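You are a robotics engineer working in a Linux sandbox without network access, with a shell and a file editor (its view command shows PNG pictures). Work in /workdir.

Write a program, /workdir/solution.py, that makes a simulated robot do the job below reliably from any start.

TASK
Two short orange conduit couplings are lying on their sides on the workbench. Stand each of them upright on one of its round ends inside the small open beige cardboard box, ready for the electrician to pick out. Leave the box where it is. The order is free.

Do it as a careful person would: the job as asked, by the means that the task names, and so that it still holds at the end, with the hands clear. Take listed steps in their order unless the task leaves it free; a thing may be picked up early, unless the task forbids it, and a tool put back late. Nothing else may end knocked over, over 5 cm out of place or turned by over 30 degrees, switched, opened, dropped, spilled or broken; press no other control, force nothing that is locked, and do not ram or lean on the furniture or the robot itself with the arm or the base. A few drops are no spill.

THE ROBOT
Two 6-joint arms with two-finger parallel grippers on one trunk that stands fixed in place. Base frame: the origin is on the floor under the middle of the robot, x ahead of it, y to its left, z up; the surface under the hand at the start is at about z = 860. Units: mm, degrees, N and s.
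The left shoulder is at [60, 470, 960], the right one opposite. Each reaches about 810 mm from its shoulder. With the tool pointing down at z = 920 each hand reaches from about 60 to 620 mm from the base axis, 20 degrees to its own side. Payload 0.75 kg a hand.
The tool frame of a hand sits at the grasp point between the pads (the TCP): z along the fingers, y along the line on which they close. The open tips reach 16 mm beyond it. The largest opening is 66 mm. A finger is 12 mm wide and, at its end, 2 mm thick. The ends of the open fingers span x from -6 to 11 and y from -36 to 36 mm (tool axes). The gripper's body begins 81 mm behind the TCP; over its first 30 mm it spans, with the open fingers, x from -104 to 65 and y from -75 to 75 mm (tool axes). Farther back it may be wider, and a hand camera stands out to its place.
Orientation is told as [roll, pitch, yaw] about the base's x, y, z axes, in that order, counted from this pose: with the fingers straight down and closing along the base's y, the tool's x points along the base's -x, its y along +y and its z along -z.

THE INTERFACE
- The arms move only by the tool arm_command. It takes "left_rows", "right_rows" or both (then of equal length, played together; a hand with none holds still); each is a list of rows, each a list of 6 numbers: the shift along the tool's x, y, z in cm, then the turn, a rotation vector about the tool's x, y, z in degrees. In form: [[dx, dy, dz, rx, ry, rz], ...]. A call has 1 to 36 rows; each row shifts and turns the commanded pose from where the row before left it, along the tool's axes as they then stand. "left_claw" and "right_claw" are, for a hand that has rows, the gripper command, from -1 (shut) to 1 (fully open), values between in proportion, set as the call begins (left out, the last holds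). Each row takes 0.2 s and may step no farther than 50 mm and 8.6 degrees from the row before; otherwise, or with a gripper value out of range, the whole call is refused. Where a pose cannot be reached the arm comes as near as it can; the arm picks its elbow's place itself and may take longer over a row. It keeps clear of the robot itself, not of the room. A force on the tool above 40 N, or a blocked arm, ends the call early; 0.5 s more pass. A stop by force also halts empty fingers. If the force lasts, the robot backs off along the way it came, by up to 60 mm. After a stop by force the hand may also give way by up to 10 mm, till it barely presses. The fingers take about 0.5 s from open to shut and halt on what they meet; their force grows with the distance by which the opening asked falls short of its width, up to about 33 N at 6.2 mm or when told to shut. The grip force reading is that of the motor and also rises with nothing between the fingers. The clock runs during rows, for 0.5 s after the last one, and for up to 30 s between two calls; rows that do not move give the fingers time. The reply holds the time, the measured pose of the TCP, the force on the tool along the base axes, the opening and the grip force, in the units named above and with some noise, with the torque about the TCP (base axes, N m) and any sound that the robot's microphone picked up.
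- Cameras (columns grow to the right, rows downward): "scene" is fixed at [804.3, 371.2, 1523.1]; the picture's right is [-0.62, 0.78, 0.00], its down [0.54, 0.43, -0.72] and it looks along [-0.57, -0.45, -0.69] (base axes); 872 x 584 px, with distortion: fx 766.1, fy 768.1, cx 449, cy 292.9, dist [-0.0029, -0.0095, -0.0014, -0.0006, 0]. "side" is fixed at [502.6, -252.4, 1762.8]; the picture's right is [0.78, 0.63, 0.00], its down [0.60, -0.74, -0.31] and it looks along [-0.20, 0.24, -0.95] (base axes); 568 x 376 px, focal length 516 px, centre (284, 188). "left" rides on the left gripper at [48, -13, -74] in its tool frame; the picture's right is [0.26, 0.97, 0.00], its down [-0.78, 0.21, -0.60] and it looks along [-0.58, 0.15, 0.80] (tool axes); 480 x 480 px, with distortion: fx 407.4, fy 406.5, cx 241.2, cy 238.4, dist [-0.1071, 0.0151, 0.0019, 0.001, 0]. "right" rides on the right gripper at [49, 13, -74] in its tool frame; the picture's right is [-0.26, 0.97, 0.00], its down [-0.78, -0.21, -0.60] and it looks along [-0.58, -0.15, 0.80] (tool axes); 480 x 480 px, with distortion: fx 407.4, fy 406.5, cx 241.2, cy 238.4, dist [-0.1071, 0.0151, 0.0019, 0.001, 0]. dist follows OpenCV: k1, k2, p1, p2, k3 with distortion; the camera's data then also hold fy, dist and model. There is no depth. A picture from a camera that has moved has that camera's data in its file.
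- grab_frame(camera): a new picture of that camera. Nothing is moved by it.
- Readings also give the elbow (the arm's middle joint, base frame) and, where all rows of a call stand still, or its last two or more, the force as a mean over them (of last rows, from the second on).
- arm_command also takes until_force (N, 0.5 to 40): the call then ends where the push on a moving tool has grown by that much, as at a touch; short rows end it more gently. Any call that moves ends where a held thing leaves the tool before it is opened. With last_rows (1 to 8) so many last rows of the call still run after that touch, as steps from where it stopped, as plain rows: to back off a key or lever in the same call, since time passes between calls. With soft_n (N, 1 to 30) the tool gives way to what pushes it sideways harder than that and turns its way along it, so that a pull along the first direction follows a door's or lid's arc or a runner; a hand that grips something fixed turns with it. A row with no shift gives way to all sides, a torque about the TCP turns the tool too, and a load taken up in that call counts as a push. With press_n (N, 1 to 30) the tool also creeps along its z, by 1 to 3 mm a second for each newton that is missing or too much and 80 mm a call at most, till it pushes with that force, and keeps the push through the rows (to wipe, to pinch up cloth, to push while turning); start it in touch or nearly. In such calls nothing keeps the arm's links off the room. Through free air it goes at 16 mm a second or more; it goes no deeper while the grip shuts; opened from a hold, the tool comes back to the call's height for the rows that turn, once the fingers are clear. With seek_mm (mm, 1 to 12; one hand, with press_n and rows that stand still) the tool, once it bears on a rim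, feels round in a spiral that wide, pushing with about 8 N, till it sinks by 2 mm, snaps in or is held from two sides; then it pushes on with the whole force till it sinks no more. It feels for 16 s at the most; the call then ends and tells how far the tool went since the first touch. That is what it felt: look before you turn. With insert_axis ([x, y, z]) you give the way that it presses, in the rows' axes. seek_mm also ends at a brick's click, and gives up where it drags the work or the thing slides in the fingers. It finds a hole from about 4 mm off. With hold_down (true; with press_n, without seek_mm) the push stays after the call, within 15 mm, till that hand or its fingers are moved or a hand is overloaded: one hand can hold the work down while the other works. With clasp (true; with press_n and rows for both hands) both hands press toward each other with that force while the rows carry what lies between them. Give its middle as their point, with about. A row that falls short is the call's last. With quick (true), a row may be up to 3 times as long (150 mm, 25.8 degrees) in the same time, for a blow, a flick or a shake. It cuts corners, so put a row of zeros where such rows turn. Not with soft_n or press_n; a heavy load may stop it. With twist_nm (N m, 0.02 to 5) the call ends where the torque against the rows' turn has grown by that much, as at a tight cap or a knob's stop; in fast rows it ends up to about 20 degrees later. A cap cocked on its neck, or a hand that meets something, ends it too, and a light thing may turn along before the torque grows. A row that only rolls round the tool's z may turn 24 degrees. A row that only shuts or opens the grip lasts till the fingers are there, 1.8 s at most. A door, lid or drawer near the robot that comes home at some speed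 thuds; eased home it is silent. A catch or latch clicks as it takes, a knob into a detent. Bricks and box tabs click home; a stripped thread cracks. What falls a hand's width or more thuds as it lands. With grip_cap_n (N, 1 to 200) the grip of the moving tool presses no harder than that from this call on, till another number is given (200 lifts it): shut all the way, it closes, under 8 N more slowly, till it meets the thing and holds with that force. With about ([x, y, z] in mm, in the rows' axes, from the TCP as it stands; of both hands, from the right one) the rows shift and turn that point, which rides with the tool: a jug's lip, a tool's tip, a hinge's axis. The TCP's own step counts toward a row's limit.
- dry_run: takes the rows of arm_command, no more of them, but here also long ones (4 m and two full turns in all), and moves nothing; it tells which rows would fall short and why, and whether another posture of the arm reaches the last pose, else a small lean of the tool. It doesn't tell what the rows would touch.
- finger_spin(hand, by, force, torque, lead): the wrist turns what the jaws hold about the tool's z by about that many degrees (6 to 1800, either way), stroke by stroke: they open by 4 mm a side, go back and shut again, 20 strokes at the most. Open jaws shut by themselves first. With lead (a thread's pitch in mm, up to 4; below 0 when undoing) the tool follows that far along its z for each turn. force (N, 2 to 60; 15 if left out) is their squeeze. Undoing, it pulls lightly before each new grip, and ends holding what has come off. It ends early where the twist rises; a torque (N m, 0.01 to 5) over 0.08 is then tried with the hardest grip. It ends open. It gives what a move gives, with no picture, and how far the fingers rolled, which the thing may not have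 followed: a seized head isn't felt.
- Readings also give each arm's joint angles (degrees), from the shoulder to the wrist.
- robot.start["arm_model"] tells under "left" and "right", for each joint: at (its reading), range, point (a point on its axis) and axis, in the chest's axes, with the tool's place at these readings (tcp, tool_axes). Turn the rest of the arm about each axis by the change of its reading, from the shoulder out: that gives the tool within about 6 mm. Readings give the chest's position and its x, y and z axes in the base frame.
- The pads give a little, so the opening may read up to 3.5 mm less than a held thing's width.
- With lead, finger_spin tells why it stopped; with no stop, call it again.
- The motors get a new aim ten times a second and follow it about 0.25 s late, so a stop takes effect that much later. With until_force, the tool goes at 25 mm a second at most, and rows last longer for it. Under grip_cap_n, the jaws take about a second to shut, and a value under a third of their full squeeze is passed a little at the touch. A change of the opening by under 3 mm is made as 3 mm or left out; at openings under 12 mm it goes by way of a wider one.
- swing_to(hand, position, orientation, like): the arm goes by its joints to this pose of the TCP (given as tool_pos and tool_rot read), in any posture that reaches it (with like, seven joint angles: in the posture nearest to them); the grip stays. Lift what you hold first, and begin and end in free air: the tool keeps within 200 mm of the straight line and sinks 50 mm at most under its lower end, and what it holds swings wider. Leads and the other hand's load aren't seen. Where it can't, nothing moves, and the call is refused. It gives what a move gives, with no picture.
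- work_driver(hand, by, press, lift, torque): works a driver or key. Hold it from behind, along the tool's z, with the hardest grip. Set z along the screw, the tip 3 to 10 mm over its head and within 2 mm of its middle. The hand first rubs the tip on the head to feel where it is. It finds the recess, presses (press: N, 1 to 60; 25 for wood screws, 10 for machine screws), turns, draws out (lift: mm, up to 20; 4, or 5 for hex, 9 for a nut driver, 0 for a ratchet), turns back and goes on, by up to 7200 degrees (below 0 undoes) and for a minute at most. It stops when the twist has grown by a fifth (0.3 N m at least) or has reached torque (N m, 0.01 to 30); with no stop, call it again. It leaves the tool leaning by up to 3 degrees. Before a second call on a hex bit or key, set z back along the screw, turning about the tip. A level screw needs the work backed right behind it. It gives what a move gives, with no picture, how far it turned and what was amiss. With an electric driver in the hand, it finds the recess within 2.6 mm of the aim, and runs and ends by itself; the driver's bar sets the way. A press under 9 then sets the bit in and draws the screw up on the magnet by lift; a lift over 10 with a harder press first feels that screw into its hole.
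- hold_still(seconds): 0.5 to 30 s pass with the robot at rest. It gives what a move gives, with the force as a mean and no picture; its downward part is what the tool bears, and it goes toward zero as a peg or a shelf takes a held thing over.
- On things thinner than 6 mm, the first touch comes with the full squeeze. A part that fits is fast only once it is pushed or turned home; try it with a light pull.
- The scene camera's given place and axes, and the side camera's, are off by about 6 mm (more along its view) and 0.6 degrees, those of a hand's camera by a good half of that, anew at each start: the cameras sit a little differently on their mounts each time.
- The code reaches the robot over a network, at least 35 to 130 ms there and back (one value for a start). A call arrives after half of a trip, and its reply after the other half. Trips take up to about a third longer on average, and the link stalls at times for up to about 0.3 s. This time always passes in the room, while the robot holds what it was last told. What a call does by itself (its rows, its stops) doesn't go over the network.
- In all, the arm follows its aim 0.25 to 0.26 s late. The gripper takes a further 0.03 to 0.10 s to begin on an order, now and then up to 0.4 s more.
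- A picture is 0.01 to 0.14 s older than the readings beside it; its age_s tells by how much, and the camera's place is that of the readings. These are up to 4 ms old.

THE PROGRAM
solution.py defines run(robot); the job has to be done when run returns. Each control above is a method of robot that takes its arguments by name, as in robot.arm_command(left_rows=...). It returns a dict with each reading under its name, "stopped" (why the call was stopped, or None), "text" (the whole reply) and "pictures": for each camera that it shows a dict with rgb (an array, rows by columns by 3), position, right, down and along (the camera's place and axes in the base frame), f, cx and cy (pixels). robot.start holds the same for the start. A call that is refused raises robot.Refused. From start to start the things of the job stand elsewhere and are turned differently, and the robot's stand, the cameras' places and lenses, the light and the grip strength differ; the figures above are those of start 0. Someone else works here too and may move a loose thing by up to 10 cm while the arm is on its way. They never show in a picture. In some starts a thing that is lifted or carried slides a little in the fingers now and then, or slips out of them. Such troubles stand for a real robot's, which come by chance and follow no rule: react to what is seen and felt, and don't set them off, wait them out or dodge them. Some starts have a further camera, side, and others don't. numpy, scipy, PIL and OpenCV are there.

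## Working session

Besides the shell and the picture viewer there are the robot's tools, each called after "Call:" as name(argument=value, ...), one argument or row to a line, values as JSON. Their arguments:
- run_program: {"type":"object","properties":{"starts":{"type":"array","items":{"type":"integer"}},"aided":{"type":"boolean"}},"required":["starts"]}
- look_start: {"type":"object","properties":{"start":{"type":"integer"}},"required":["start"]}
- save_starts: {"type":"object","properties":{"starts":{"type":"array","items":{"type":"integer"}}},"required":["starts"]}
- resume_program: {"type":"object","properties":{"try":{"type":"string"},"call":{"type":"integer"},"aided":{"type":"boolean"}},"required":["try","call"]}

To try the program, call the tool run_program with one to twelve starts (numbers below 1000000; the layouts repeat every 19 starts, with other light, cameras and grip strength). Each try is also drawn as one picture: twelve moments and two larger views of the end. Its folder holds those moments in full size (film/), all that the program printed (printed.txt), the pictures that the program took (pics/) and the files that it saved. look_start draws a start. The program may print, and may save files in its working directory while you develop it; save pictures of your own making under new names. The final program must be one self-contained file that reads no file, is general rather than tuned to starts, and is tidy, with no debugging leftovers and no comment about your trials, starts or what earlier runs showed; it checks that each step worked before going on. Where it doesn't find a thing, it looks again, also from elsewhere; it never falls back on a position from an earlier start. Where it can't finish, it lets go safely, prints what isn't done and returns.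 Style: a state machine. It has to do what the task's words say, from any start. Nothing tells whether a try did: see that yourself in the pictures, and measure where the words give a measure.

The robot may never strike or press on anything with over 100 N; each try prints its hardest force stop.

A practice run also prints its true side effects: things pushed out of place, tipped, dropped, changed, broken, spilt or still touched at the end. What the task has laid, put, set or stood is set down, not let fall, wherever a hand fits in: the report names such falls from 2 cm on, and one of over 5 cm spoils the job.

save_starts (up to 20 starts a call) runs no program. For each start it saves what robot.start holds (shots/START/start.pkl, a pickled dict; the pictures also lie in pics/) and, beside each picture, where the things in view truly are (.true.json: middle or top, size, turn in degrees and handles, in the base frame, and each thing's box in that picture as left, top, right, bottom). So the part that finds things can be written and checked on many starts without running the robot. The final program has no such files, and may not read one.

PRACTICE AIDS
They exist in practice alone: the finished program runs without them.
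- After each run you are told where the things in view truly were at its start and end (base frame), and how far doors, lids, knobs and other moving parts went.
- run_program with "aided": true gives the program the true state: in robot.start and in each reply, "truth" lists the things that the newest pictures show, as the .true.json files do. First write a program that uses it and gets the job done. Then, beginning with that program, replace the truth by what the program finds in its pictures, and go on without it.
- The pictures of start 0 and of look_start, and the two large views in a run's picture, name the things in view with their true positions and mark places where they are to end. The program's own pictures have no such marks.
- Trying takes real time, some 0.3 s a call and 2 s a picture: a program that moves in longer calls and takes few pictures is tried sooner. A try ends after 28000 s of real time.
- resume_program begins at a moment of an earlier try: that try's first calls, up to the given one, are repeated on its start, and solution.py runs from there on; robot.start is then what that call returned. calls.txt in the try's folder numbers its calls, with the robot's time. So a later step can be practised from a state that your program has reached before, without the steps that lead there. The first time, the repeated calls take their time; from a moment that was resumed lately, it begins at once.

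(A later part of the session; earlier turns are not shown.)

```bash
cd /workdir && sed -n 88,122p runs/016_start954/calls.txt | cut -c1-330; cat src/p8_job.py
```

```text
88 160.7 s arm_command
89 162.8 s arm_command
90 162.9 s grab_frame
91 165.5 s arm_command
92 167.8 s arm_command
93 169.2 s arm_command
94 172.6 s arm_command
95 175.1 s hold_still
96 175.2 s grab_frame
97 178.8 s arm_command
98 180.4 s arm_command
99 180.4 s grab_frame
100 183.7 s arm_command
101 183.7 s grab_frame
102 195.7 s arm_command
103 195.7 s grab_frame
104 195.8 s grab_frame
105 198.5 s arm_command
106 199.5 s arm_command
107 200.5 s arm_command
108 201.4 s arm_command
109 202.4 s arm_command
110 203.4 s arm_command
111 204.9 s arm_command
112 205.0 s grab_frame
113 206.0 s arm_command
114 207.1 s swing_to
115 208.3 s arm_command
116 208.4 s grab_frame
117 209.8 s arm_command
118 210.9 s swing_to
119 211.0 s grab_frame
120 212.6 s arm_command
121 213.7 s swing_to
122 213.7 s grab_frame
# -------------------------------------------------------------------- the job

class Stuck(Exception):
    """An arm cannot be brought out of the way."""


class Job:
    """The state machine: each state is a method that returns the next one."""

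    MOST_PICKS, MOST_SETBACKS, MOST_VIEWS = 18, 20, 30
    SURVEY = ((0, 140, 320, 1), (-35, 90, 240, 0), (35, 30, 320, -1),
              (-30, -30, 240, 1), (35, -90, 320, 0), (-20, -140, 280, -1))

    def __init__(self, robot):
        self.robot = robot
        self.arms = [Arm(robot, "left"), Arm(robot, "right")]
        self.calibration = Calibration(self.arms)
        self.active = None          # the arm that is out over the bench
        self.held = None            # the coupling in that arm's hand, in the tool frame
        self.window = None          # the way its camera sees past that coupling
        self.bench = self.box = self.planner = self.doubted = None
        self.move = self.taken = None       # the move in hand, and the last grip
        self.couplings = []         # those at rest
        self.survey_views, self.failed = [], []
        self.picks = self.setbacks = 0
        self.trouble = ""

    def run(self):
        state = self.calibrate
        while state:
            LOG('STATE', state.__name__, TRUTH(self))  #DEV
            try:
                state = INJECT(self, state)  #DEV
                state = state()
            except (self.robot.Refused, Stuck) as why:
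                self.trouble = f"an arm could not be moved ({why})"
                state = None if state == self.give_up else self.give_up
        done = len(self.finished()) if self.box else 0
        if done < COUPLINGS or self.trouble:
            print(f"Not done: {done} of {COUPLINGS} couplings stand in the box; {self.trouble}.")
        else:
            print("Both couplings stand upright in the box.")

    def setback(self, trouble, state, weight=1):
        """Note what went wrong; go on with a state unless too much has gone wrong."""
        LOG('SETBACK', trouble)  #DEV
        self.trouble = trouble
        self.setbacks += weight
        return state if self.setbacks < self.MOST_SETBACKS else self.give_up

    def finished(self):
        return [c for c in self.couplings if c.upright and self.box.contains(c.centre)
                and c.centre[2] < FLOOR_Z + LENGTH / 2 + 6]

    # moving

    def travel(self, arm, goal):
        """Bring one arm to a joint position, the other one being out of the way."""
        if self.active not in (None, arm):
            self.park()
        self.active = arm
        around = Surroundings(self.bench, self.box, self.couplings)
        return arm.follow(around.route(arm, goal, arm.width, self.held))

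    def park(self):
        if self.active and not any(self.travel(self.active, Arm.PARKED) for _ in range(3)):
            raise Stuck("it is held back")
        self.active = None

    def lower(self, move, slack):
        """Go straight down from the hovering pose, in stages; False if something is in the way."""
        arm = move.arm
        if not arm.settle(move.p + HOVER * UP, move.R):
            return False
        for height in (36.0, 7.0):
            p = move.p + height * UP
            if not arm.slide(p, move.R) or arm.pose()[0][2] > p[2] + 6:
                LOG('   blocked', height, arm.pose()[0] - p)  #DEV
                return False
            if not arm.settle(p, move.R, weights=(1, 1, 0.3)):
                return False
        for _ in range(3):
            if not arm.slide(move.p, move.R):
                return False
            LOG('   low', arm.pose()[0] - move.p)  #DEV
            if arm.pose()[0][2] < move.p[2] + 1.0:
                break
        return arm.pose()[0][2] < move.p[2] + slack

    def rise(self, move):
        """Go straight up to the hovering height."""
        p, R = move.arm.pose()
        return move.arm.slide(np.append(p[:2], max(p[2], move.p[2] + HOVER)), R)

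    def release(self):
        """Let go of the coupling at the place of the current move and draw the fingers out."""
        self.active.open_to(self.planner.around.roomiest_opening(self.move))
        self.held = None
        self.couplings.append(self.move.place)
        self.rise(self.move)

    # looking

    def scene_view(self):
        view = View(self.robot.grab_frame(camera="scene")["pictures"]["scene"])
        view.place(self.calibration.scene_error)
        return view

    def fixed_views(self):
        """A new picture of the scene camera, if that could be calibrated."""
        trusted = any(view.arm is None for view in self.calibration.trusted_views())
        return [self.without_held(self.scene_view())] if trusted else []

    def without_held(self, view):
        if self.held:
            hidden = covered(view, [self.held.moved(*self.active.pose())], 5.0)
            view.orange, view.wood = view.orange & ~hidden, view.wood & ~hidden
        return view

    def shows(self, view, point):
        """Whether a view looks down on a point with nothing dark in the way."""
        patch = point + np.column_stack(combinations([-12, 0, 12], [-12, 0, 12], [0]))
        if self.box and self.box.contains(point):
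            patch = np.vstack([self.box.corners(BOX_INNER + out, BOX_SIZE[2]) for out in (1.5, 6)])
        steep = view.is_steep(point, 0.7 if view.arm else 0.4)
        near = not view.arm or norm(view.t - point) < 430
        return steep and near and view.sample(view.wood | view.orange, patch[None]).mean() > 0.7

    def viewpoints(self, arm, target):
        """Joint positions, lines of sight and distances from which a hand's camera sees a target."""
        azimuth, tilt, roll, distance = combinations(
            heading(target - arm.shoulder) + np.arange(-60, 61, 15), np.arange(0, 61, 10),
            np.arange(-180, 180, 15), [200, 240, 280, 320, 370])
        R = tool_axes(azimuth, tilt, roll)
        sight = R @ arm.mount[1] @ (self.window if self.held else turn(0, 5)[:, 2])
        p = target - sight * distance[:, None] - R @ arm.mount[0]
        q = arm.solve(p, R)
        k = np.flatnonzero(arm.allows(q) & (sight[:, 2] < -0.62) & (q[:, 0] > 12) & (q[:, 2] > 48))
        k = k[Surroundings().clearances(arm, p[k], R[k], FULL_OPENING, held=self.held).min(0) > 22]
        return q[k], sight[k], distance[k]

    def look_from(self, arm, q):
        if not self.held and arm.width < FULL_OPENING - 3:
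            self.travel(arm, q)
            arm.open_to(FULL_OPENING)
        else:
            self.travel(arm, q)
        return self.without_held(arm.look())

    def inspect(self, point, views, count):
        """Add pictures of a point from new directions until so many views show it."""
        tried = []
        for _ in range(count + 1):
            showing = [view for view in views if self.shows(view, point)]
            if len(showing) >= count:
                return
            used = [(point - view.t) / norm(point - view.t) for view in showing + tried] + [UP]
            choices = []
            for arm in [self.active] if self.held else self.arms:
                q, sight, distance = self.viewpoints(arm, point)
                novelty = np.degrees(np.arccos(np.clip(sight @ np.transpose(used), -1, 1))).min(1)
                cost = (0.1 * abs(q - arm.q).max(1) - np.minimum(novelty, 38) + 0.08 * distance
                        + 300 * np.maximum(sight[:, 2] + 0.85, 0) + 18 * (arm is not self.active))
                choices += [(cost.min(), arm, q[cost.argmin()])] if len(q) else []
            if not choices:
                return
            tried.append(self.look_from(*min(choices, key=lambda choice: choice[0])[1:]))
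            views.append(tried[-1])

    def search_points(self):
        """Places all over the part of the bench within reach."""
        points = Grid(120.0, (290, 780, -400, 400)).points(BENCH_Z).reshape(-1, 3)
        return list(points[self.bench.room_at(points) > 0] if self.bench else points)

    def observe(self, views):
        """Find the box and the resting couplings, looking from as many places as it takes."""
        def unshown(point):
            return sum(self.shows(view, point) for view in views) < 2

        def apart(point, others):
            return all(norm(point - other) > 25 for other in others)

        count = COUPLINGS - bool(self.held)
        wanted = expected = [thing.centre for thing in self.couplings + [self.box] if thing]
        visited, elsewhere = [], self.search_points()
        while len(views) < self.MOST_VIEWS / (2 if self.held else 1):
            for point in wanted:
                self.inspect(point, views, 2)
            visited += wanted
            box = find_box(views, self.box)
            self.box = box if box.sure else self.box
            guesses = find_couplings(views, box if box.sure else None, count)
            self.couplings = [c for c in guesses if sightings(c, views) >= 2]
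            LOG('  observe', len(views), box if box.sure else None, *guesses, len(self.couplings))  #DEV
            found = [thing.centre for thing in guesses + ([box] if box.evidence > 0.3 else [])]
            wanted = [point for point in found if apart(point, visited) and unshown(point)]
            if wanted:
                continue
            if box.sure and len(self.couplings) == count:
                return True
            missed = [point for point in expected if apart(point, found)] or [BENCH_MIDDLE]
            elsewhere = sorted(filter(unshown, elsewhere), key=lambda p: norm(p - missed).min())
            if not elsewhere:
                break
            self.inspect(elsewhere.pop(0), views, 2)
            views[:] = [view for view in views if view.arm] + self.fixed_views()
        self.doubted = None
        return False

    def unmoved(self, views):
        """Whether these pictures still show everything where it was last seen."""
        box = find_box(views, self.box)
        excused = (rim_edges(self.box, views)[1].min() < 0.5 / len(views)
                   and not self.box.contains(self.move.place.centre))
        moved = (not (self.box.near(box) if box.sure else excused)
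                 or any(is_gone(coupling, views, self.box) for coupling in self.couplings))
        if moved and self.doubted:      # a doubt that a closer look has dispelled counts only once
            box, couplings = self.doubted
            moved = not (box.near(self.box) and len(couplings) == len(self.couplings)
                         and all(any(a.near(b) for b in couplings) for a in self.couplings))
            LOG('  doubt', moved)  #DEV
        self.doubted = (self.box, list(self.couplings)) if moved else None
        return not moved

    def feel_and_see_grasp(self):
        """Update the held coupling's pose; returns the hand's view, or None if it is empty."""
        arm = self.active
        if abs(arm.width - held_width(self.held)) > 5:
            return None
        view = arm.look()
        before = self.held  #DEV
        self.held = fit_held(self.held, view)
        self.window = view.window(covered(view, [self.held.moved(*arm.pose())], 5.0))
        LOG('  held', arm.width, before, self.held, self.held.moved(*arm.pose()), TRUE_GRASP(self))  #DEV
        return self.without_held(view)

    # states

    def calibrate(self):
        """Look at the bare bench from many postures, and work out the errors of arms and cameras."""
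        if not self.calibration.views:
            for arm in self.arms:
                arm.anchor()
                arm.follow([np.append(arm.q[0], Arm.PARKED[1:]), Arm.PARKED])
            self.calibration.add(self.scene_view())
        cells = Grid(5.0, (240, 800, -400, 400)).points(BENCH_Z)
        wood = sum(view.sample(view.wood, cells) for view in self.calibration.views) > 0.9
        wood = ndimage.binary_erosion(wood, iterations=2)
        for arm in self.arms:
            within = norm((cells - arm.shoulder)[..., :2]) < 720
            bare = cells[within & wood if (within & wood).sum() > 400 else within]
            spread, axes = np.linalg.eigh(np.cov(bare.T))
            sideways = axes[:, 2] * np.sqrt(spread[2]) * np.sign(axes[1, 2]) * arm.side
            for twist, roll, wish, offset in self.SURVEY:
                offset = np.roll([1, 0, -1], self.setbacks)[1 - offset]
                q, sight, distance = self.viewpoints(arm, bare.mean(0) + offset * sideways)
                cost = (abs(q[:, 3] - twist) + 0.5 * abs(q[:, 5] - roll) + 40 * sight[:, 2]
                        + 0.2 * abs(distance - wish))
                if len(q):
                    self.calibration.add(self.look_from(arm, q[cost.argmin()]))
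        self.calibration.solve()
        if any(len(self.calibration.trusted_views(arm)) < 4 for arm in self.arms):
            return self.setback("the cameras could not be calibrated", self.calibrate, 5)
        self.survey_views = self.calibration.trusted_views()
        box = find_box(self.survey_views)
        self.box = box if box.sure else None
        self.couplings = find_couplings(self.survey_views, self.box)
        return self.locate

    def locate(self):
        """Find everything in new pictures."""
        views = self.fixed_views()
        complete = self.observe(views)
        if self.bench is None:
            self.survey_views += [view for view in views if view.arm]
        if not complete:
            return self.setback("not everything could be found", self.locate, 5)
        if len(self.finished()) == COUPLINGS:
            return self.finish
        return self.choose if self.bench else self.map_bench

    def map_bench(self):
        """See the surroundings of box and couplings from several sides, and map them."""
        for point in [thing.centre for thing in self.couplings + [self.box]]:
            self.inspect(point, self.survey_views, 5 + 2 * bool(self.bench))
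        self.bench = Bench(self.survey_views, self.box, self.couplings)
        SAVE(self)  #DEV
        return self.choose

    def choose(self):
        """Plan the next pick."""
        if self.picks >= self.MOST_PICKS:
            return self.setback("too many grips were needed", self.give_up)
        waiting = [c for c in self.couplings if not any(c is done for done in self.finished())]
        waiting.sort(key=lambda c: (not self.box.contains(c.centre), not c.upright,
                                    norm(c.centre[:2] - self.box.xy)))
        for squeeze in (0.0, 5.0, 12.0):
            for coupling in waiting:
                others = [c for c in self.couplings if c is not coupling]
                self.planner = Planner(self.arms, Surroundings(self.bench, self.box, others, squeeze))
                self.move = self.planner.pick(coupling, self.failed)
                if np.isfinite(self.move.cost):
                    LOG('  pick', SHOW(self.move, self.planner.around))  #DEV
                    return self.reach
        return self.setback("no safe way to a coupling was found", self.map_bench, 5)

    def reach(self):
        """Hover over the coupling and check that nothing has been moved meanwhile."""
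        move = self.move
        if not self.travel(move.arm, move.hovering):
            return self.setback("an arm was stopped on its way", self.locate)
        views = [move.arm.look()] + self.fixed_views()
        if not self.unmoved(views):
            return self.setback("things were moved", self.locate)
        move.arm.open_to(self.planner.around.roomiest_opening(move))
        return self.take

    def take(self):
        """Go down round the coupling, grip it and lift it."""
        move, arm = self.move, self.move.arm
        opening = arm.width
        self.picks += 1
        if self.lower(move, 4.0):
            grasp = move.place.seen_from(*arm.pose())
            arm.grip()
            LOG('  gripped', arm.width, grasp)  #DEV
            if abs(arm.width - held_width(move.grasp)) < 4.5:
                self.held, self.taken = centred(grasp, move.grasp), move
                self.couplings = [c for c in self.couplings if c is not move.place]
                self.rise(move)
                return self.carry
            arm.open_to(opening)
        self.failed.append(move)
        self.rise(move)
        return self.setback("a coupling could not be gripped", self.locate)

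    def carry(self):
        """Bring the coupling over the best place for it, as it now sits in the hand."""
        arm = self.active
        if not self.feel_and_see_grasp():
            return self.lost
        move = self.planner.place(arm, self.held)
        if not np.isfinite(move.cost):
            self.failed.append(self.taken)
            return self.setback("there was no place to set a coupling down", self.put_back)
        self.move = move
        LOG('  place', SHOW(move, self.planner.around))  #DEV
        if not self.travel(arm, move.hovering):
            return self.setback("an arm was stopped on its way", self.carry)
        return self.aim

    def aim(self):
        """Check the grasp and the place once more, just before going down."""
        view = self.feel_and_see_grasp()
        if not view:
            return self.lost
        views = [view] + self.fixed_views()
        if not self.unmoved(views):
            if not self.observe(views):
                return self.setback("not everything could be found", self.put_back, 2)
            self.planner = Planner(self.arms, Surroundings(self.bench, self.box, self.couplings))
            return self.setback("things were moved", self.carry)
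        if not self.held.near(self.move.grasp):
            return self.setback("a coupling slid in the fingers", self.carry)
        self.move = self.move.regripped(self.held)
        return self.set_down

    def set_down(self):
        """Lower the coupling until it rests, and let go."""
        if not self.lower(replace(self.move, p=self.move.p - 0.5 * UP), 8.0):
            self.rise(self.move)
            return self.setback("a coupling could not be set down", self.carry, 2)
        LOG('  down', TRUE_GRASP(self))  #DEV
        self.release()
        return self.locate

    def put_back(self):
        """Return the coupling to where it was taken from."""
        self.move = self.taken.regripped(self.held)
        self.travel(self.active, self.move.hovering)
        return self.set_down

    def lost(self):
        """The hand is empty: let the coupling come to rest, then look for it."""
        arm = self.active
        below = self.held.moved(*arm.pose()).centre
        self.held = None
        self.couplings.append(lying(*below[:2], 0))
        self.robot.hold_still(seconds=2.0)
        return self.setback("a coupling slipped out of the fingers", self.locate)

    def finish(self):
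        self.park()
        self.trouble = ""

    def give_up(self):
        """Set down whatever is held and take the hands away."""
        if self.held:
            self.put_back()
            self.lower(self.move, 8.0)
            self.release()
        self.park()


def run(robot):
    Job(robot).run()
```

```bash
cd /workdir && sed -i "s/^MODE = .*/MODE = None/" src/dev.py && cat > solution.py <<'EOF'
def run(robot):
    print(robot.start['text'])
    print({k: v for k, v in robot.start.items() if k not in ('pictures', 'truth', 'text')})
EOF
sed -n 1,221p src/p7_plan.py; awk '$1>=88 && $1<=125' runs/016_start954/forces.txt
```

```text
# ------------------------------------------------------------------- planning

def side_grasp(lean):
    """A coupling in the tool frame, held near its upper end, leaning from the tool's axis."""
    axis = turn(1, lean) @ -UP
    depth = np.interp(abs(lean), [40, 60], [8, 18])
    return Coupling(GRIP_POINT - (LENGTH / 2 - depth) * axis, axis)


END_GRASP = Coupling(GRIP_POINT, np.array([0.0, 1.0, 0.0]))
GRASPS = [side_grasp(sign * lean) for lean in (12, 20, 26, 31, 36, 41, 46, 51, 56, 65, 78)
          for sign in (-1, 1)] + [side_grasp(0), side_grasp(90), END_GRASP]


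def held_width(grasp):
    return LENGTH if abs(grasp.axis[1]) > 0.7 else 2 * RADIUS


def centred(seen, planned):
    """A coupling between open fingers, as it will sit once they have shut on it."""
    flat = np.array([1.0, 0.0, 1.0])
    axis = planned.axis if held_width(planned) == LENGTH else seen.axis * flat / norm(seen.axis * flat)
    return Coupling(seen.centre * flat, axis * np.sign(axis @ planned.axis))


def strain(room, least, ample):
    """The cost of a clearance: none if ample, prohibitive below the least."""
    lack = np.maximum(ample - room, 0) / (ample - least)
    return np.where(lack > 1, np.inf, 2.5 * lack ** 2)


@dataclass
class Move:
    """A tool pose at which an arm has a coupling, resting at a place, in a grasp."""
    cost: float
    arm: Arm
    grasp: Coupling
    place: Coupling
    p: np.ndarray
    R: np.ndarray

    @property
    def hovering(self):
        """The joint position right above this pose."""
        return self.arm.solve(self.p + HOVER * UP, self.R)

    def regripped(self, grasp):
        """The same move for a slightly different grasp."""
        slip = np.cross(grasp.axis, self.grasp.axis)
        R = self.R @ from_vector(np.degrees(slip))
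        return replace(self, grasp=grasp, p=self.place.centre - R @ grasp.centre, R=R)


class Surroundings:
    """Everything that a hand has to keep clear of."""

    def __init__(self, bench=None, box=None, couplings=(), squeeze=0.0):
        self.bench, self.box, self.couplings, self.squeeze = bench, box, couplings, squeeze

    def clearances(self, arm, p, R, opening, boxed=False, held=None):
        """Least distances of hand poses to the bench top, other things, box and couplings."""
        centres, radii = arm.shape(opening)
        if held:
            centres, radii = np.vstack([centres, held.rims()]), np.pad(radii, (0, 48))
        points = p[:, None] + centres @ transposed(R)
        height = points[..., 2] - BENCH_Z
        far = np.full(height.shape, np.inf)
        things = self.bench.distance(points) if self.bench else height - Bench.TALLEST
        box = far if not self.box else (self.box.room_inside if boxed else self.box.distance)(points)
        distances = [height, np.where(radii > 0, np.minimum(things, height - 2), things), box,
                     np.min([far] + [c.distance(points) for c in self.couplings], 0)]
        return np.array([(distance - radii).min(1) for distance in distances])

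    def in_box(self, place):
        return self.box.contains(place.centre)

    def moves(self, arm, grasp, places):
        """For each of some like places, the roomiest way to have the coupling there."""
        boxed = self.in_box(places[0])
        ahead = turn(2, self.box.yaw)[:, 0]
        frames = np.array([[frame_along(sign * place.axis, ahead if place.upright else UP)
                            for sign in (1, -1)] for place in places])
        R = (frames[:, :, None] @ turn(2, np.arange(0, 360, 10.0))
             @ frame_along(grasp.axis, -UP).T).reshape(len(places), -1, 3, 3)
        p = np.array([place.centre for place in places])[:, None] - R @ grasp.centre
        cost = np.full(R.shape[:2], np.inf)
        k = np.nonzero((R[..., 2, 2] < -0.35) & (abs(R[..., 2, 1]) < 0.1))
        q, above = arm.solve(p[k], R[k]), arm.solve(p[k] + HOVER * UP, R[k])
        fits = arm.allows(q) & arm.allows(above)
        k, q, above = (k[0][fits], k[1][fits]), q[fits], above[fits]
        if len(q):
            opening = held_width(grasp) + 2 * (BOX_GAP if boxed else BENCH_GAP)
            top, things, box, couplings = self.clearances(arm, p[k], R[k], opening, boxed)
            joints = np.minimum(np.minimum(q, above) - arm.low, arm.high - np.maximum(q, above))
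            cost[k] = (0.4 * strain(top, 0, 3) + strain(things, 2 - self.squeeze / 2, 16)
                       + strain(box, -3 - self.squeeze, 5 if boxed else 14)
                       + strain(couplings, -self.squeeze, 6)
                       + 0.15 * strain(joints, 0, 15).sum(1) + 0.002 * abs(q[:, 3])
                       + 0.15 * (1 + R[k][:, 2, 2]))
        return [Move(cost[i, j], arm, grasp, places[i], p[i, j], R[i, j])
                for i, j in enumerate(cost.argmin(1))]

    def roomiest_opening(self, move):
        """The opening that leaves as much room round the fingers as between them."""
        def room(gap):
            clearances = self.clearances(move.arm, move.p[None], move.R[None], width + 2 * gap,
                                         self.in_box(move.place))
            return min(gap, clearances[1:].min() + 2.5) + 1e-3 * gap

        width = held_width(move.grasp)
        return width + 2 * max(np.arange(2.5, 10.1, 0.5), key=room)

    def route(self, arm, goal, opening, held=None):
        """A joint path to the goal, raised at the shoulder wherever something is in the way."""
        line = np.linspace(arm.q, goal, 25)
        p, R = arm.pose(line)
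        count = max(norm(np.diff(p, axis=0)).sum() / 18, abs(goal - arm.q).max() / 7,
                    norm(to_vector(transposed(R[:-1]) @ R[1:])).sum() / 7)
        line = np.linspace(arm.q, goal, int(count) + 2)
        lifts = np.arange(0, 30, 0.75)[:, None] * np.eye(6)[1]
        p, R = arm.pose((line[:, None] - lifts).reshape(-1, 6))
        room = self.clearances(arm, p, R, opening, held=held)
        room[0] -= BOX_SIZE[2]      # stay above the box wherever someone may have put it
        room = room.min(0).reshape(len(line), -1)
        ends = np.minimum(np.arange(len(line)), np.arange(len(line))[::-1])
        wanted = np.minimum(min(room[0, 0], room[-1, 0]) - 1 + 4 * ends, 20)
        need = lifts[(room >= wanted[:, None]).argmax(1), 1]
        steps = abs(np.arange(len(line))[:, None] - np.arange(len(line)))
        need = (need - 1.2 * np.maximum(steps - 1, 0)).max(1)
        path = line - need[:, None] * np.eye(6)[1]
        return [*(path if need[0] else path[1:]), *([goal] if need[-1] else [])]


class Planner:
    """The cheapest chain of pick-and-place steps from any resting place into the box."""

    STEP_COST = 1.0

    def __init__(self, arms, surroundings):
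        self.arms, self.around = arms, surroundings
        slots, slot_costs = self.slots()
        spots = self.spots()
        self.groups = [slots, [standing(*xy) for xy in spots],
                       [lying(*xy, yaw) for xy in spots[:16] for yaw in range(0, 180, 30)]]
        self.groups = [group for group in self.groups if group]
        self.options = [(arm, grasp) for arm in arms for grasp in GRASPS]
        costs = np.array([[move.cost for move in self.moves(*option)] for option in self.options])
        staging = np.array([place.centre for group in self.groups for place in group])[len(slots):]
        detour = (0.001 * norm(staging[:, :2] - surroundings.box.xy)
                  + 0.3 * strain(surroundings.bench.room_at(staging), 0, 90))
        self.to_go = np.append(slot_costs, np.full(len(staging), np.inf))
        for _ in range(4):
            self.onward = self.STEP_COST + (costs + self.to_go).min(1, initial=np.inf)
            self.to_go[len(slots):] = detour + (costs + self.onward[:, None]).min(0)[len(slots):]

    def moves(self, arm, grasp):
        return [move for group in self.groups for move in self.around.moves(arm, grasp, group)]

    def spots(self):
        """Places on the bare bench, well apart, where a coupling can be set down for a new grip."""
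        around = self.around
        points = Grid(12.0).points(BENCH_Z + RADIUS).reshape(-1, 3)
        room = np.min([around.bench.room_at(points), around.box.distance(points)]
                      + [c.distance(points) - 10 for c in around.couplings], 0)
        reach = np.array([norm((points - arm.shoulder)[:, :2]) for arm in self.arms])
        merit = (np.minimum(room, 70) - 0.1 * norm(points[:, :2] - around.box.xy)
                 - 0.3 * np.maximum(reach.min(0) - 560, 0))
        usable = (room > 36) & (reach.min(0) < 700)
        spots = []
        while usable.any() and len(spots) < 30:
            spots.append(points[np.where(usable, merit, -np.inf).argmax(), :2])
            usable &= norm(points[:, :2] - spots[-1]) > 40
        return spots

    @staticmethod
    def free_slots(around):
        """Places on the box's floor, and the cost of their nearness to walls and couplings."""
        limit = BOX_INNER - RADIUS - 4
        xy = np.column_stack(combinations(np.linspace(-1, 1, 7), np.linspace(-1, 1, 5))) * limit
        points = around.box.world(np.column_stack([xy, np.full(len(xy), BOX_WALL + RADIUS)]))
        costs = 0.5 * strain((BOX_INNER - RADIUS - abs(xy)).min(1), 1, 7)
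        for coupling in around.couplings:
            costs = costs + strain(coupling.distance(points) - RADIUS, 1.5, 9)
        free = np.isfinite(costs)
        return [standing(*point[:2], FLOOR_Z) for point in points[free]], costs[free]

    def slots(self):
        """Free slots; while the box is empty, each also bears the cost of the next coupling."""
        around = self.around
        slots, costs = self.free_slots(around)
        if not any(around.in_box(coupling) for coupling in around.couplings):
            upright = [move for arm in self.arms for grasp in GRASPS if grasp.axis[2] < -0.75
                       for move in around.moves(arm, grasp, slots)]
            upright = sorted(upright, key=lambda move: move.cost)
            options = list({(move.arm, id(move.grasp)): (move.arm, move.grasp)
                            for move in upright}.values())[:3]
            for i, slot in enumerate(slots):
                then = Surroundings(around.bench, around.box, [slot], around.squeeze)
                left, tight = self.free_slots(then)
                later = [move.cost + cost for option in options if left
                         for move, cost in zip(then.moves(*option, left), tight)]
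                costs[i] += min(later + [20.0])
        return slots, costs

    def pick(self, coupling, failed):
        """The grip with which to start on this coupling; those that failed on it come last."""
        moves = [self.around.moves(*option, [coupling])[0] for option in self.options]
        for move, onward in zip(moves, self.onward):
            move.cost += onward + 1.5 * sum(
                old.arm is move.arm and norm(old.p - move.p) < 12
                and norm(to_vector(old.R.T @ move.R)) < 12 for old in failed)
        return min(moves, key=lambda move: move.cost)

    def place(self, arm, grasp):
        """Where to set down a coupling that is held like this."""
        here = arm.pose()[0]
        return min((replace(move, cost=move.cost + to_go + 0.0005 * norm(move.p - here))
                    for move, to_go in zip(self.moves(arm, grasp), self.to_go)),
                   key=lambda move: move.cost)


88 left 64.3 36.6 67.1 0.0 55.6 4.5 -2.4 4.4 4.2 0
89 left 64.3 34.3 58.4 -0.1 66.6 4.4 -0.2 1.3 -9.2 0
91 left 54.9 25.7 71.6 3.1 65.1 -5.9 1.0 -1.4 4.4 0
92 left 56.4 57.7 14.5 -1.0 120.1 -4.9 -7.8 13.6 -2.8 0
93 left 56.4 57.1 15.8 -1.0 119.6 -4.9 -6.7 10.0 0.4 0
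94 left 56.4 58.7 12.8 -1.0 120.9 -4.9 -0.1 -0.2 1.3 0
97 left 34.7 52.0 21.5 22.8 91.8 58.7 -22.4 14.5 -18.4 0
98 left 34.7 52.0 21.5 22.8 91.8 58.7 -20.8 13.9 -17.7 0
100 left 47.9 52.4 20.3 19.6 104.9 97.9 6.7 -6.5 -2.9 0
102 left 30.7 56.4 21.2 29.4 71.2 -36.2 -6.6 3.4 3.1 0
105 left 30.7 56.4 21.2 29.4 71.2 -36.2 -5.5 2.8 2.9 0
106 left 30.7 56.4 21.2 29.4 71.2 -36.2 -5.4 2.8 3.3 0
107 left 30.7 56.4 21.2 29.4 71.2 -36.2 -5.7 3.4 3.1 0
108 left 30.7 56.4 21.2 29.4 71.2 -36.2 -6.0 3.1 2.7 0
109 left 30.7 56.4 21.2 29.4 71.2 -36.2 -5.7 4.4 2.4 0
110 left 30.7 56.4 21.2 29.4 71.2 -36.2 -6.2 3.6 2.6 0
111 left 31.3 56.6 21.2 30.3 70.3 -37.3 -12.8 9.5 -10.4 0
113 left 33.2 55.9 20.8 23.5 72.9 -42.0 8.0 -4.9 -2.4 0
115 left 33.2 54.9 20.4 23.4 73.0 -42.1 7.9 -4.9 5.9 0
117 left 36.8 55.8 19.4 12.0 74.8 -52.6 -15.7 12.4 -13.5 0
120 left 41.9 54.7 19.2 -3.8 77.0 -68.8 15.9 -13.1 10.6 0
123 left 55.0 52.1 19.7 -7.5 108.3 -118.3 8.9 -11.4 4.0 0
125 left 75.6 51.2 20.0 -36.8 104.3 -164.6 4.9 -18.1 13.6 0
```

Call:
resume_program(
  try="016_start954",
  call=102,
)

```text
start 954: the program ran to its end; ended at 196 s after 0 calls; force stops 0; side effects: none; picture: runs/017_start954/film.png
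truly, at the start (base frame, mm): conduit coupling middle [468.0, 7.0, 873.0], turned -130.0 degrees; small open box middle [353.0, 48.0, 885.0], turned -62.0 degrees; conduit coupling middle [578.0, 43.0, 873.0], turned -65.0 degrees; cordless drill direction switch middle [520.0, -75.0, 896.0], turned to 0.0 degrees (shut 0.0, open 40.0); cordless drill middle [527.0, -174.0, 891.0], turned 0.0 degrees; cordless drill trigger middle [558.0, -170.0, 891.0], slid to -0.0 (shut 0.0, open 7.0); battery pack middle [524.0, -285.0, 891.0], turned 0.0 degrees; battery charger middle [400.0, -390.0, 889.0], turned -180.0 degrees; cordless drill chuck middle [615.0, -120.0, 891.0], turned to 0.0 degrees (shut 0.0, open 360.0); glue block middle [670.0, 147.0, 875.0], turned 0.0 degrees; pack one charge check button middle [579.0, -286.0, 879.0], slid to -0.0 (shut 0.0, open 4.0)
truly, at the end (base frame, mm): conduit coupling middle [350.0, 30.0, 877.0], turned -76.0 degrees; small open box middle [353.0, 48.0, 885.0], turned -62.0 degrees; conduit coupling middle [578.0, 43.0, 873.0], turned -65.0 degrees; cordless drill direction switch middle [520.0, -75.0, 896.0], turned to 0.0 degrees (shut 0.0, open 40.0); glue block middle [670.0, 147.0, 875.0], turned 0.0 degrees; cordless drill chuck middle [615.0, -120.0, 891.0], turned to 0.0 degrees (shut 0.0, open 360.0); battery charger plug middle [325.0, -588.0, 1020.0], turned -180.0 degrees; cordless drill middle [527.0, -174.0, 891.0], turned 0.0 degrees; cordless drill trigger middle [558.0, -170.0, 891.0], slid to -0.0 (shut 0.0, open 7.0); impact driver direction switch middle [800.0, -75.0, 896.0], turned to 0.0 degrees (shut 0.0, open 40.0); battery charger middle [400.0, -390.0, 889.0], turned -180.0 degrees; battery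 charger cord middle [348.0, -542.0, 894.0]; impact driver middle [814.0, -174.0, 891.0], turned 0.0 degrees; impact driver trigger middle [838.0, -170.0, 891.0], slid to -0.0 (shut 0.0, open 7.0); pack one charge check button middle [579.0, -286.0, 879.0], slid to -0.0 (shut 0.0, open 4.0); impact driver chuck middle [888.0, -120.0, 891.0], turned to 0.0 degrees (shut 0.0, open 360.0)
truly, parts that move: cordless drill direction switch turns from 0 (shut) to 40 (open) degrees: 0 at the start, 0 to 0 on the way, 0 at the end; cordless drill trigger slides from 0 (shut) to 7 (open) mm: -0 at the start, -0 to -0 on the way, -0 at the end; cordless drill chuck turns from 0 (shut) to 360 (open) degrees: 0 at the start, 0 to 0 on the way, 0 at the end; pack one charge check button slides from 0 (shut) to 4 (open) mm: -0 at the start, -0 to -0 on the way, -0 at the end; impact driver direction switch turns from 0 (shut) to 40 (open) degrees: 0 at the start, 0 to 0 on the way, 0 at the end; brad nailer trigger slides from 0 (shut) to 7 (open) mm: -0 at the start, -0 to -0 on the way, -0 at the end; nailer safety nose slides from 0 (shut) to 6 (open) mm: -0 at the start, -0 to -0 on the way, -0 at the end; impact driver trigger slides from 0 (shut) to 7 (open) mm: -0 at the start, -0 to -0 on the way, -0 at the end
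ght_joint angles: [19.5, -34.9, 0.0, 114.9, 0.2, 95.1, -0.7]
right_elbow: [-56.0, -511.1, 1240.2]
left joints allow a turn about the tool's z of: [120.0, -230.0]
chest position: [-0.0, 0.1, 960.0]
chest axes: [[1.0, 0.0, 0.0], [0.0, 1.0, 0.0], [0.0, 0.0, 1.0]]
{'stopped': None, 'clock': 195.7, 'left_tool_pos': [592.6, 46.4, 993.8], 'left_tool_rot': [-8.1, -42.0, -62.0], 'left_contact_force': [-5.7, 3.6, 4.0], 'left_torque': [0.15, 0.38, -0.23], 'left_width': 65.9, 'left_finger_force': 0.1, 'left_joint angles': [30.7, 66.4, 0.0, 1.1, 28.1, 80.1, -31.2], 'left_elbow': [317.0, 318.1, 1026.0], 'right_tool_pos': [238.7, -405.9, 1093.0], 'right_tool_rot': [0.1, -4.9, 20.2], 'right_contact_force': [10.7, 5.1, 7.0], 'right_torque': [0.02, -0.44, -0.02], 'right_width': 65.5, 'right_finger_force': 0.1, 'right_joint angles': [19.5, -34.9, 0.0, 114.9, 0.2, 95.1, -0.7], 'right_elbow': [-56.0, -511.1, 1240.2], "left joints allow a turn about the tool's z of": [120.0, -230.0], 'chest position': [-0.0, 0.1, 960.0], 'chest axes': [[1.0, 0.0, 0.0], [0.0, 1.0, 0.0], [0.0, 0.0, 1.0]], 'arm_model': {'left': {'at': [50.26, 8.7, 0.0, 72.05, -0.01, 99.99, 50.2], 'range': [[-175.0, 175.0], [-104.0, 70.0], [0.0, 0.0], [2.0, 178.0], [-175.0, 175.0], [-105.0, 126.0], [-175.0, 175.0]], 'point': [[60.0, 470.0, -48.1], [60.0, 470.0, 0.0], [60.0, 470.0, 0.0], [126.6, 389.8, 287.5], [252.8, 238.0, 319.7], [315.9, 162.1, 335.8], [315.1, 163.2, 231.0]], 'axis': [[0.0, 0.0, -1.0], [0.769, 0.6393, 0.0], [0.0, 0.0, 0.0], [0.769, 0.6393, 0.0], [-0.631, 0.759, -0.1608], [0.769, 0.6393, 0.0001], [0.0081, -0.01, 0.9999]], 'slides': [False, False, False, False, False, False, False], 'tcp': [314.4, 164.1, 136.0], 'tool_axes': [[-1.0, 0.0002, 0.0073], [0.0003, 1.0, 0.01], [-0.0073, 0.01, -0.9999]]}, 'right': {'at':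 [60.93, 21.83, 0.0, 53.02, 0.0, 105.92, 60.91], 'range': [[-175.0, 175.0], [-104.0, 70.0], [0.0, 0.0], [2.0, 178.0], [-175.0, 175.0], [-105.0, 126.0], [-175.0, 175.0]], 'point': [[60.0, -470.0, -48.0], [60.0, -470.0, 0.0], [60.0, -470.0, 0.0], [141.1, -324.2, 256.3], [234.9, -155.4, 308.6], [281.8, -71.1, 334.7], [281.1, -72.3, 230.0]], 'axis': [[0.0, 0.0, 1.0], [-0.874, 0.4859, 0.0], [0.0, 0.0, 0.0], [-0.874, 0.4859, 0.0], [0.469, 0.8436, 0.2613], [-0.874, 0.4859, -0.0001], [-0.0065, -0.0119, -0.9999]], 'slides': [False, False, False, False, False, False, False], 'tcp': [280.5, -73.5, 135.0], 'tool_axes': [[-1.0, 0.0005, 0.0057], [0.0004, 0.9999, -0.0119], [-0.0057, -0.0119, -0.9999]]}}}
```

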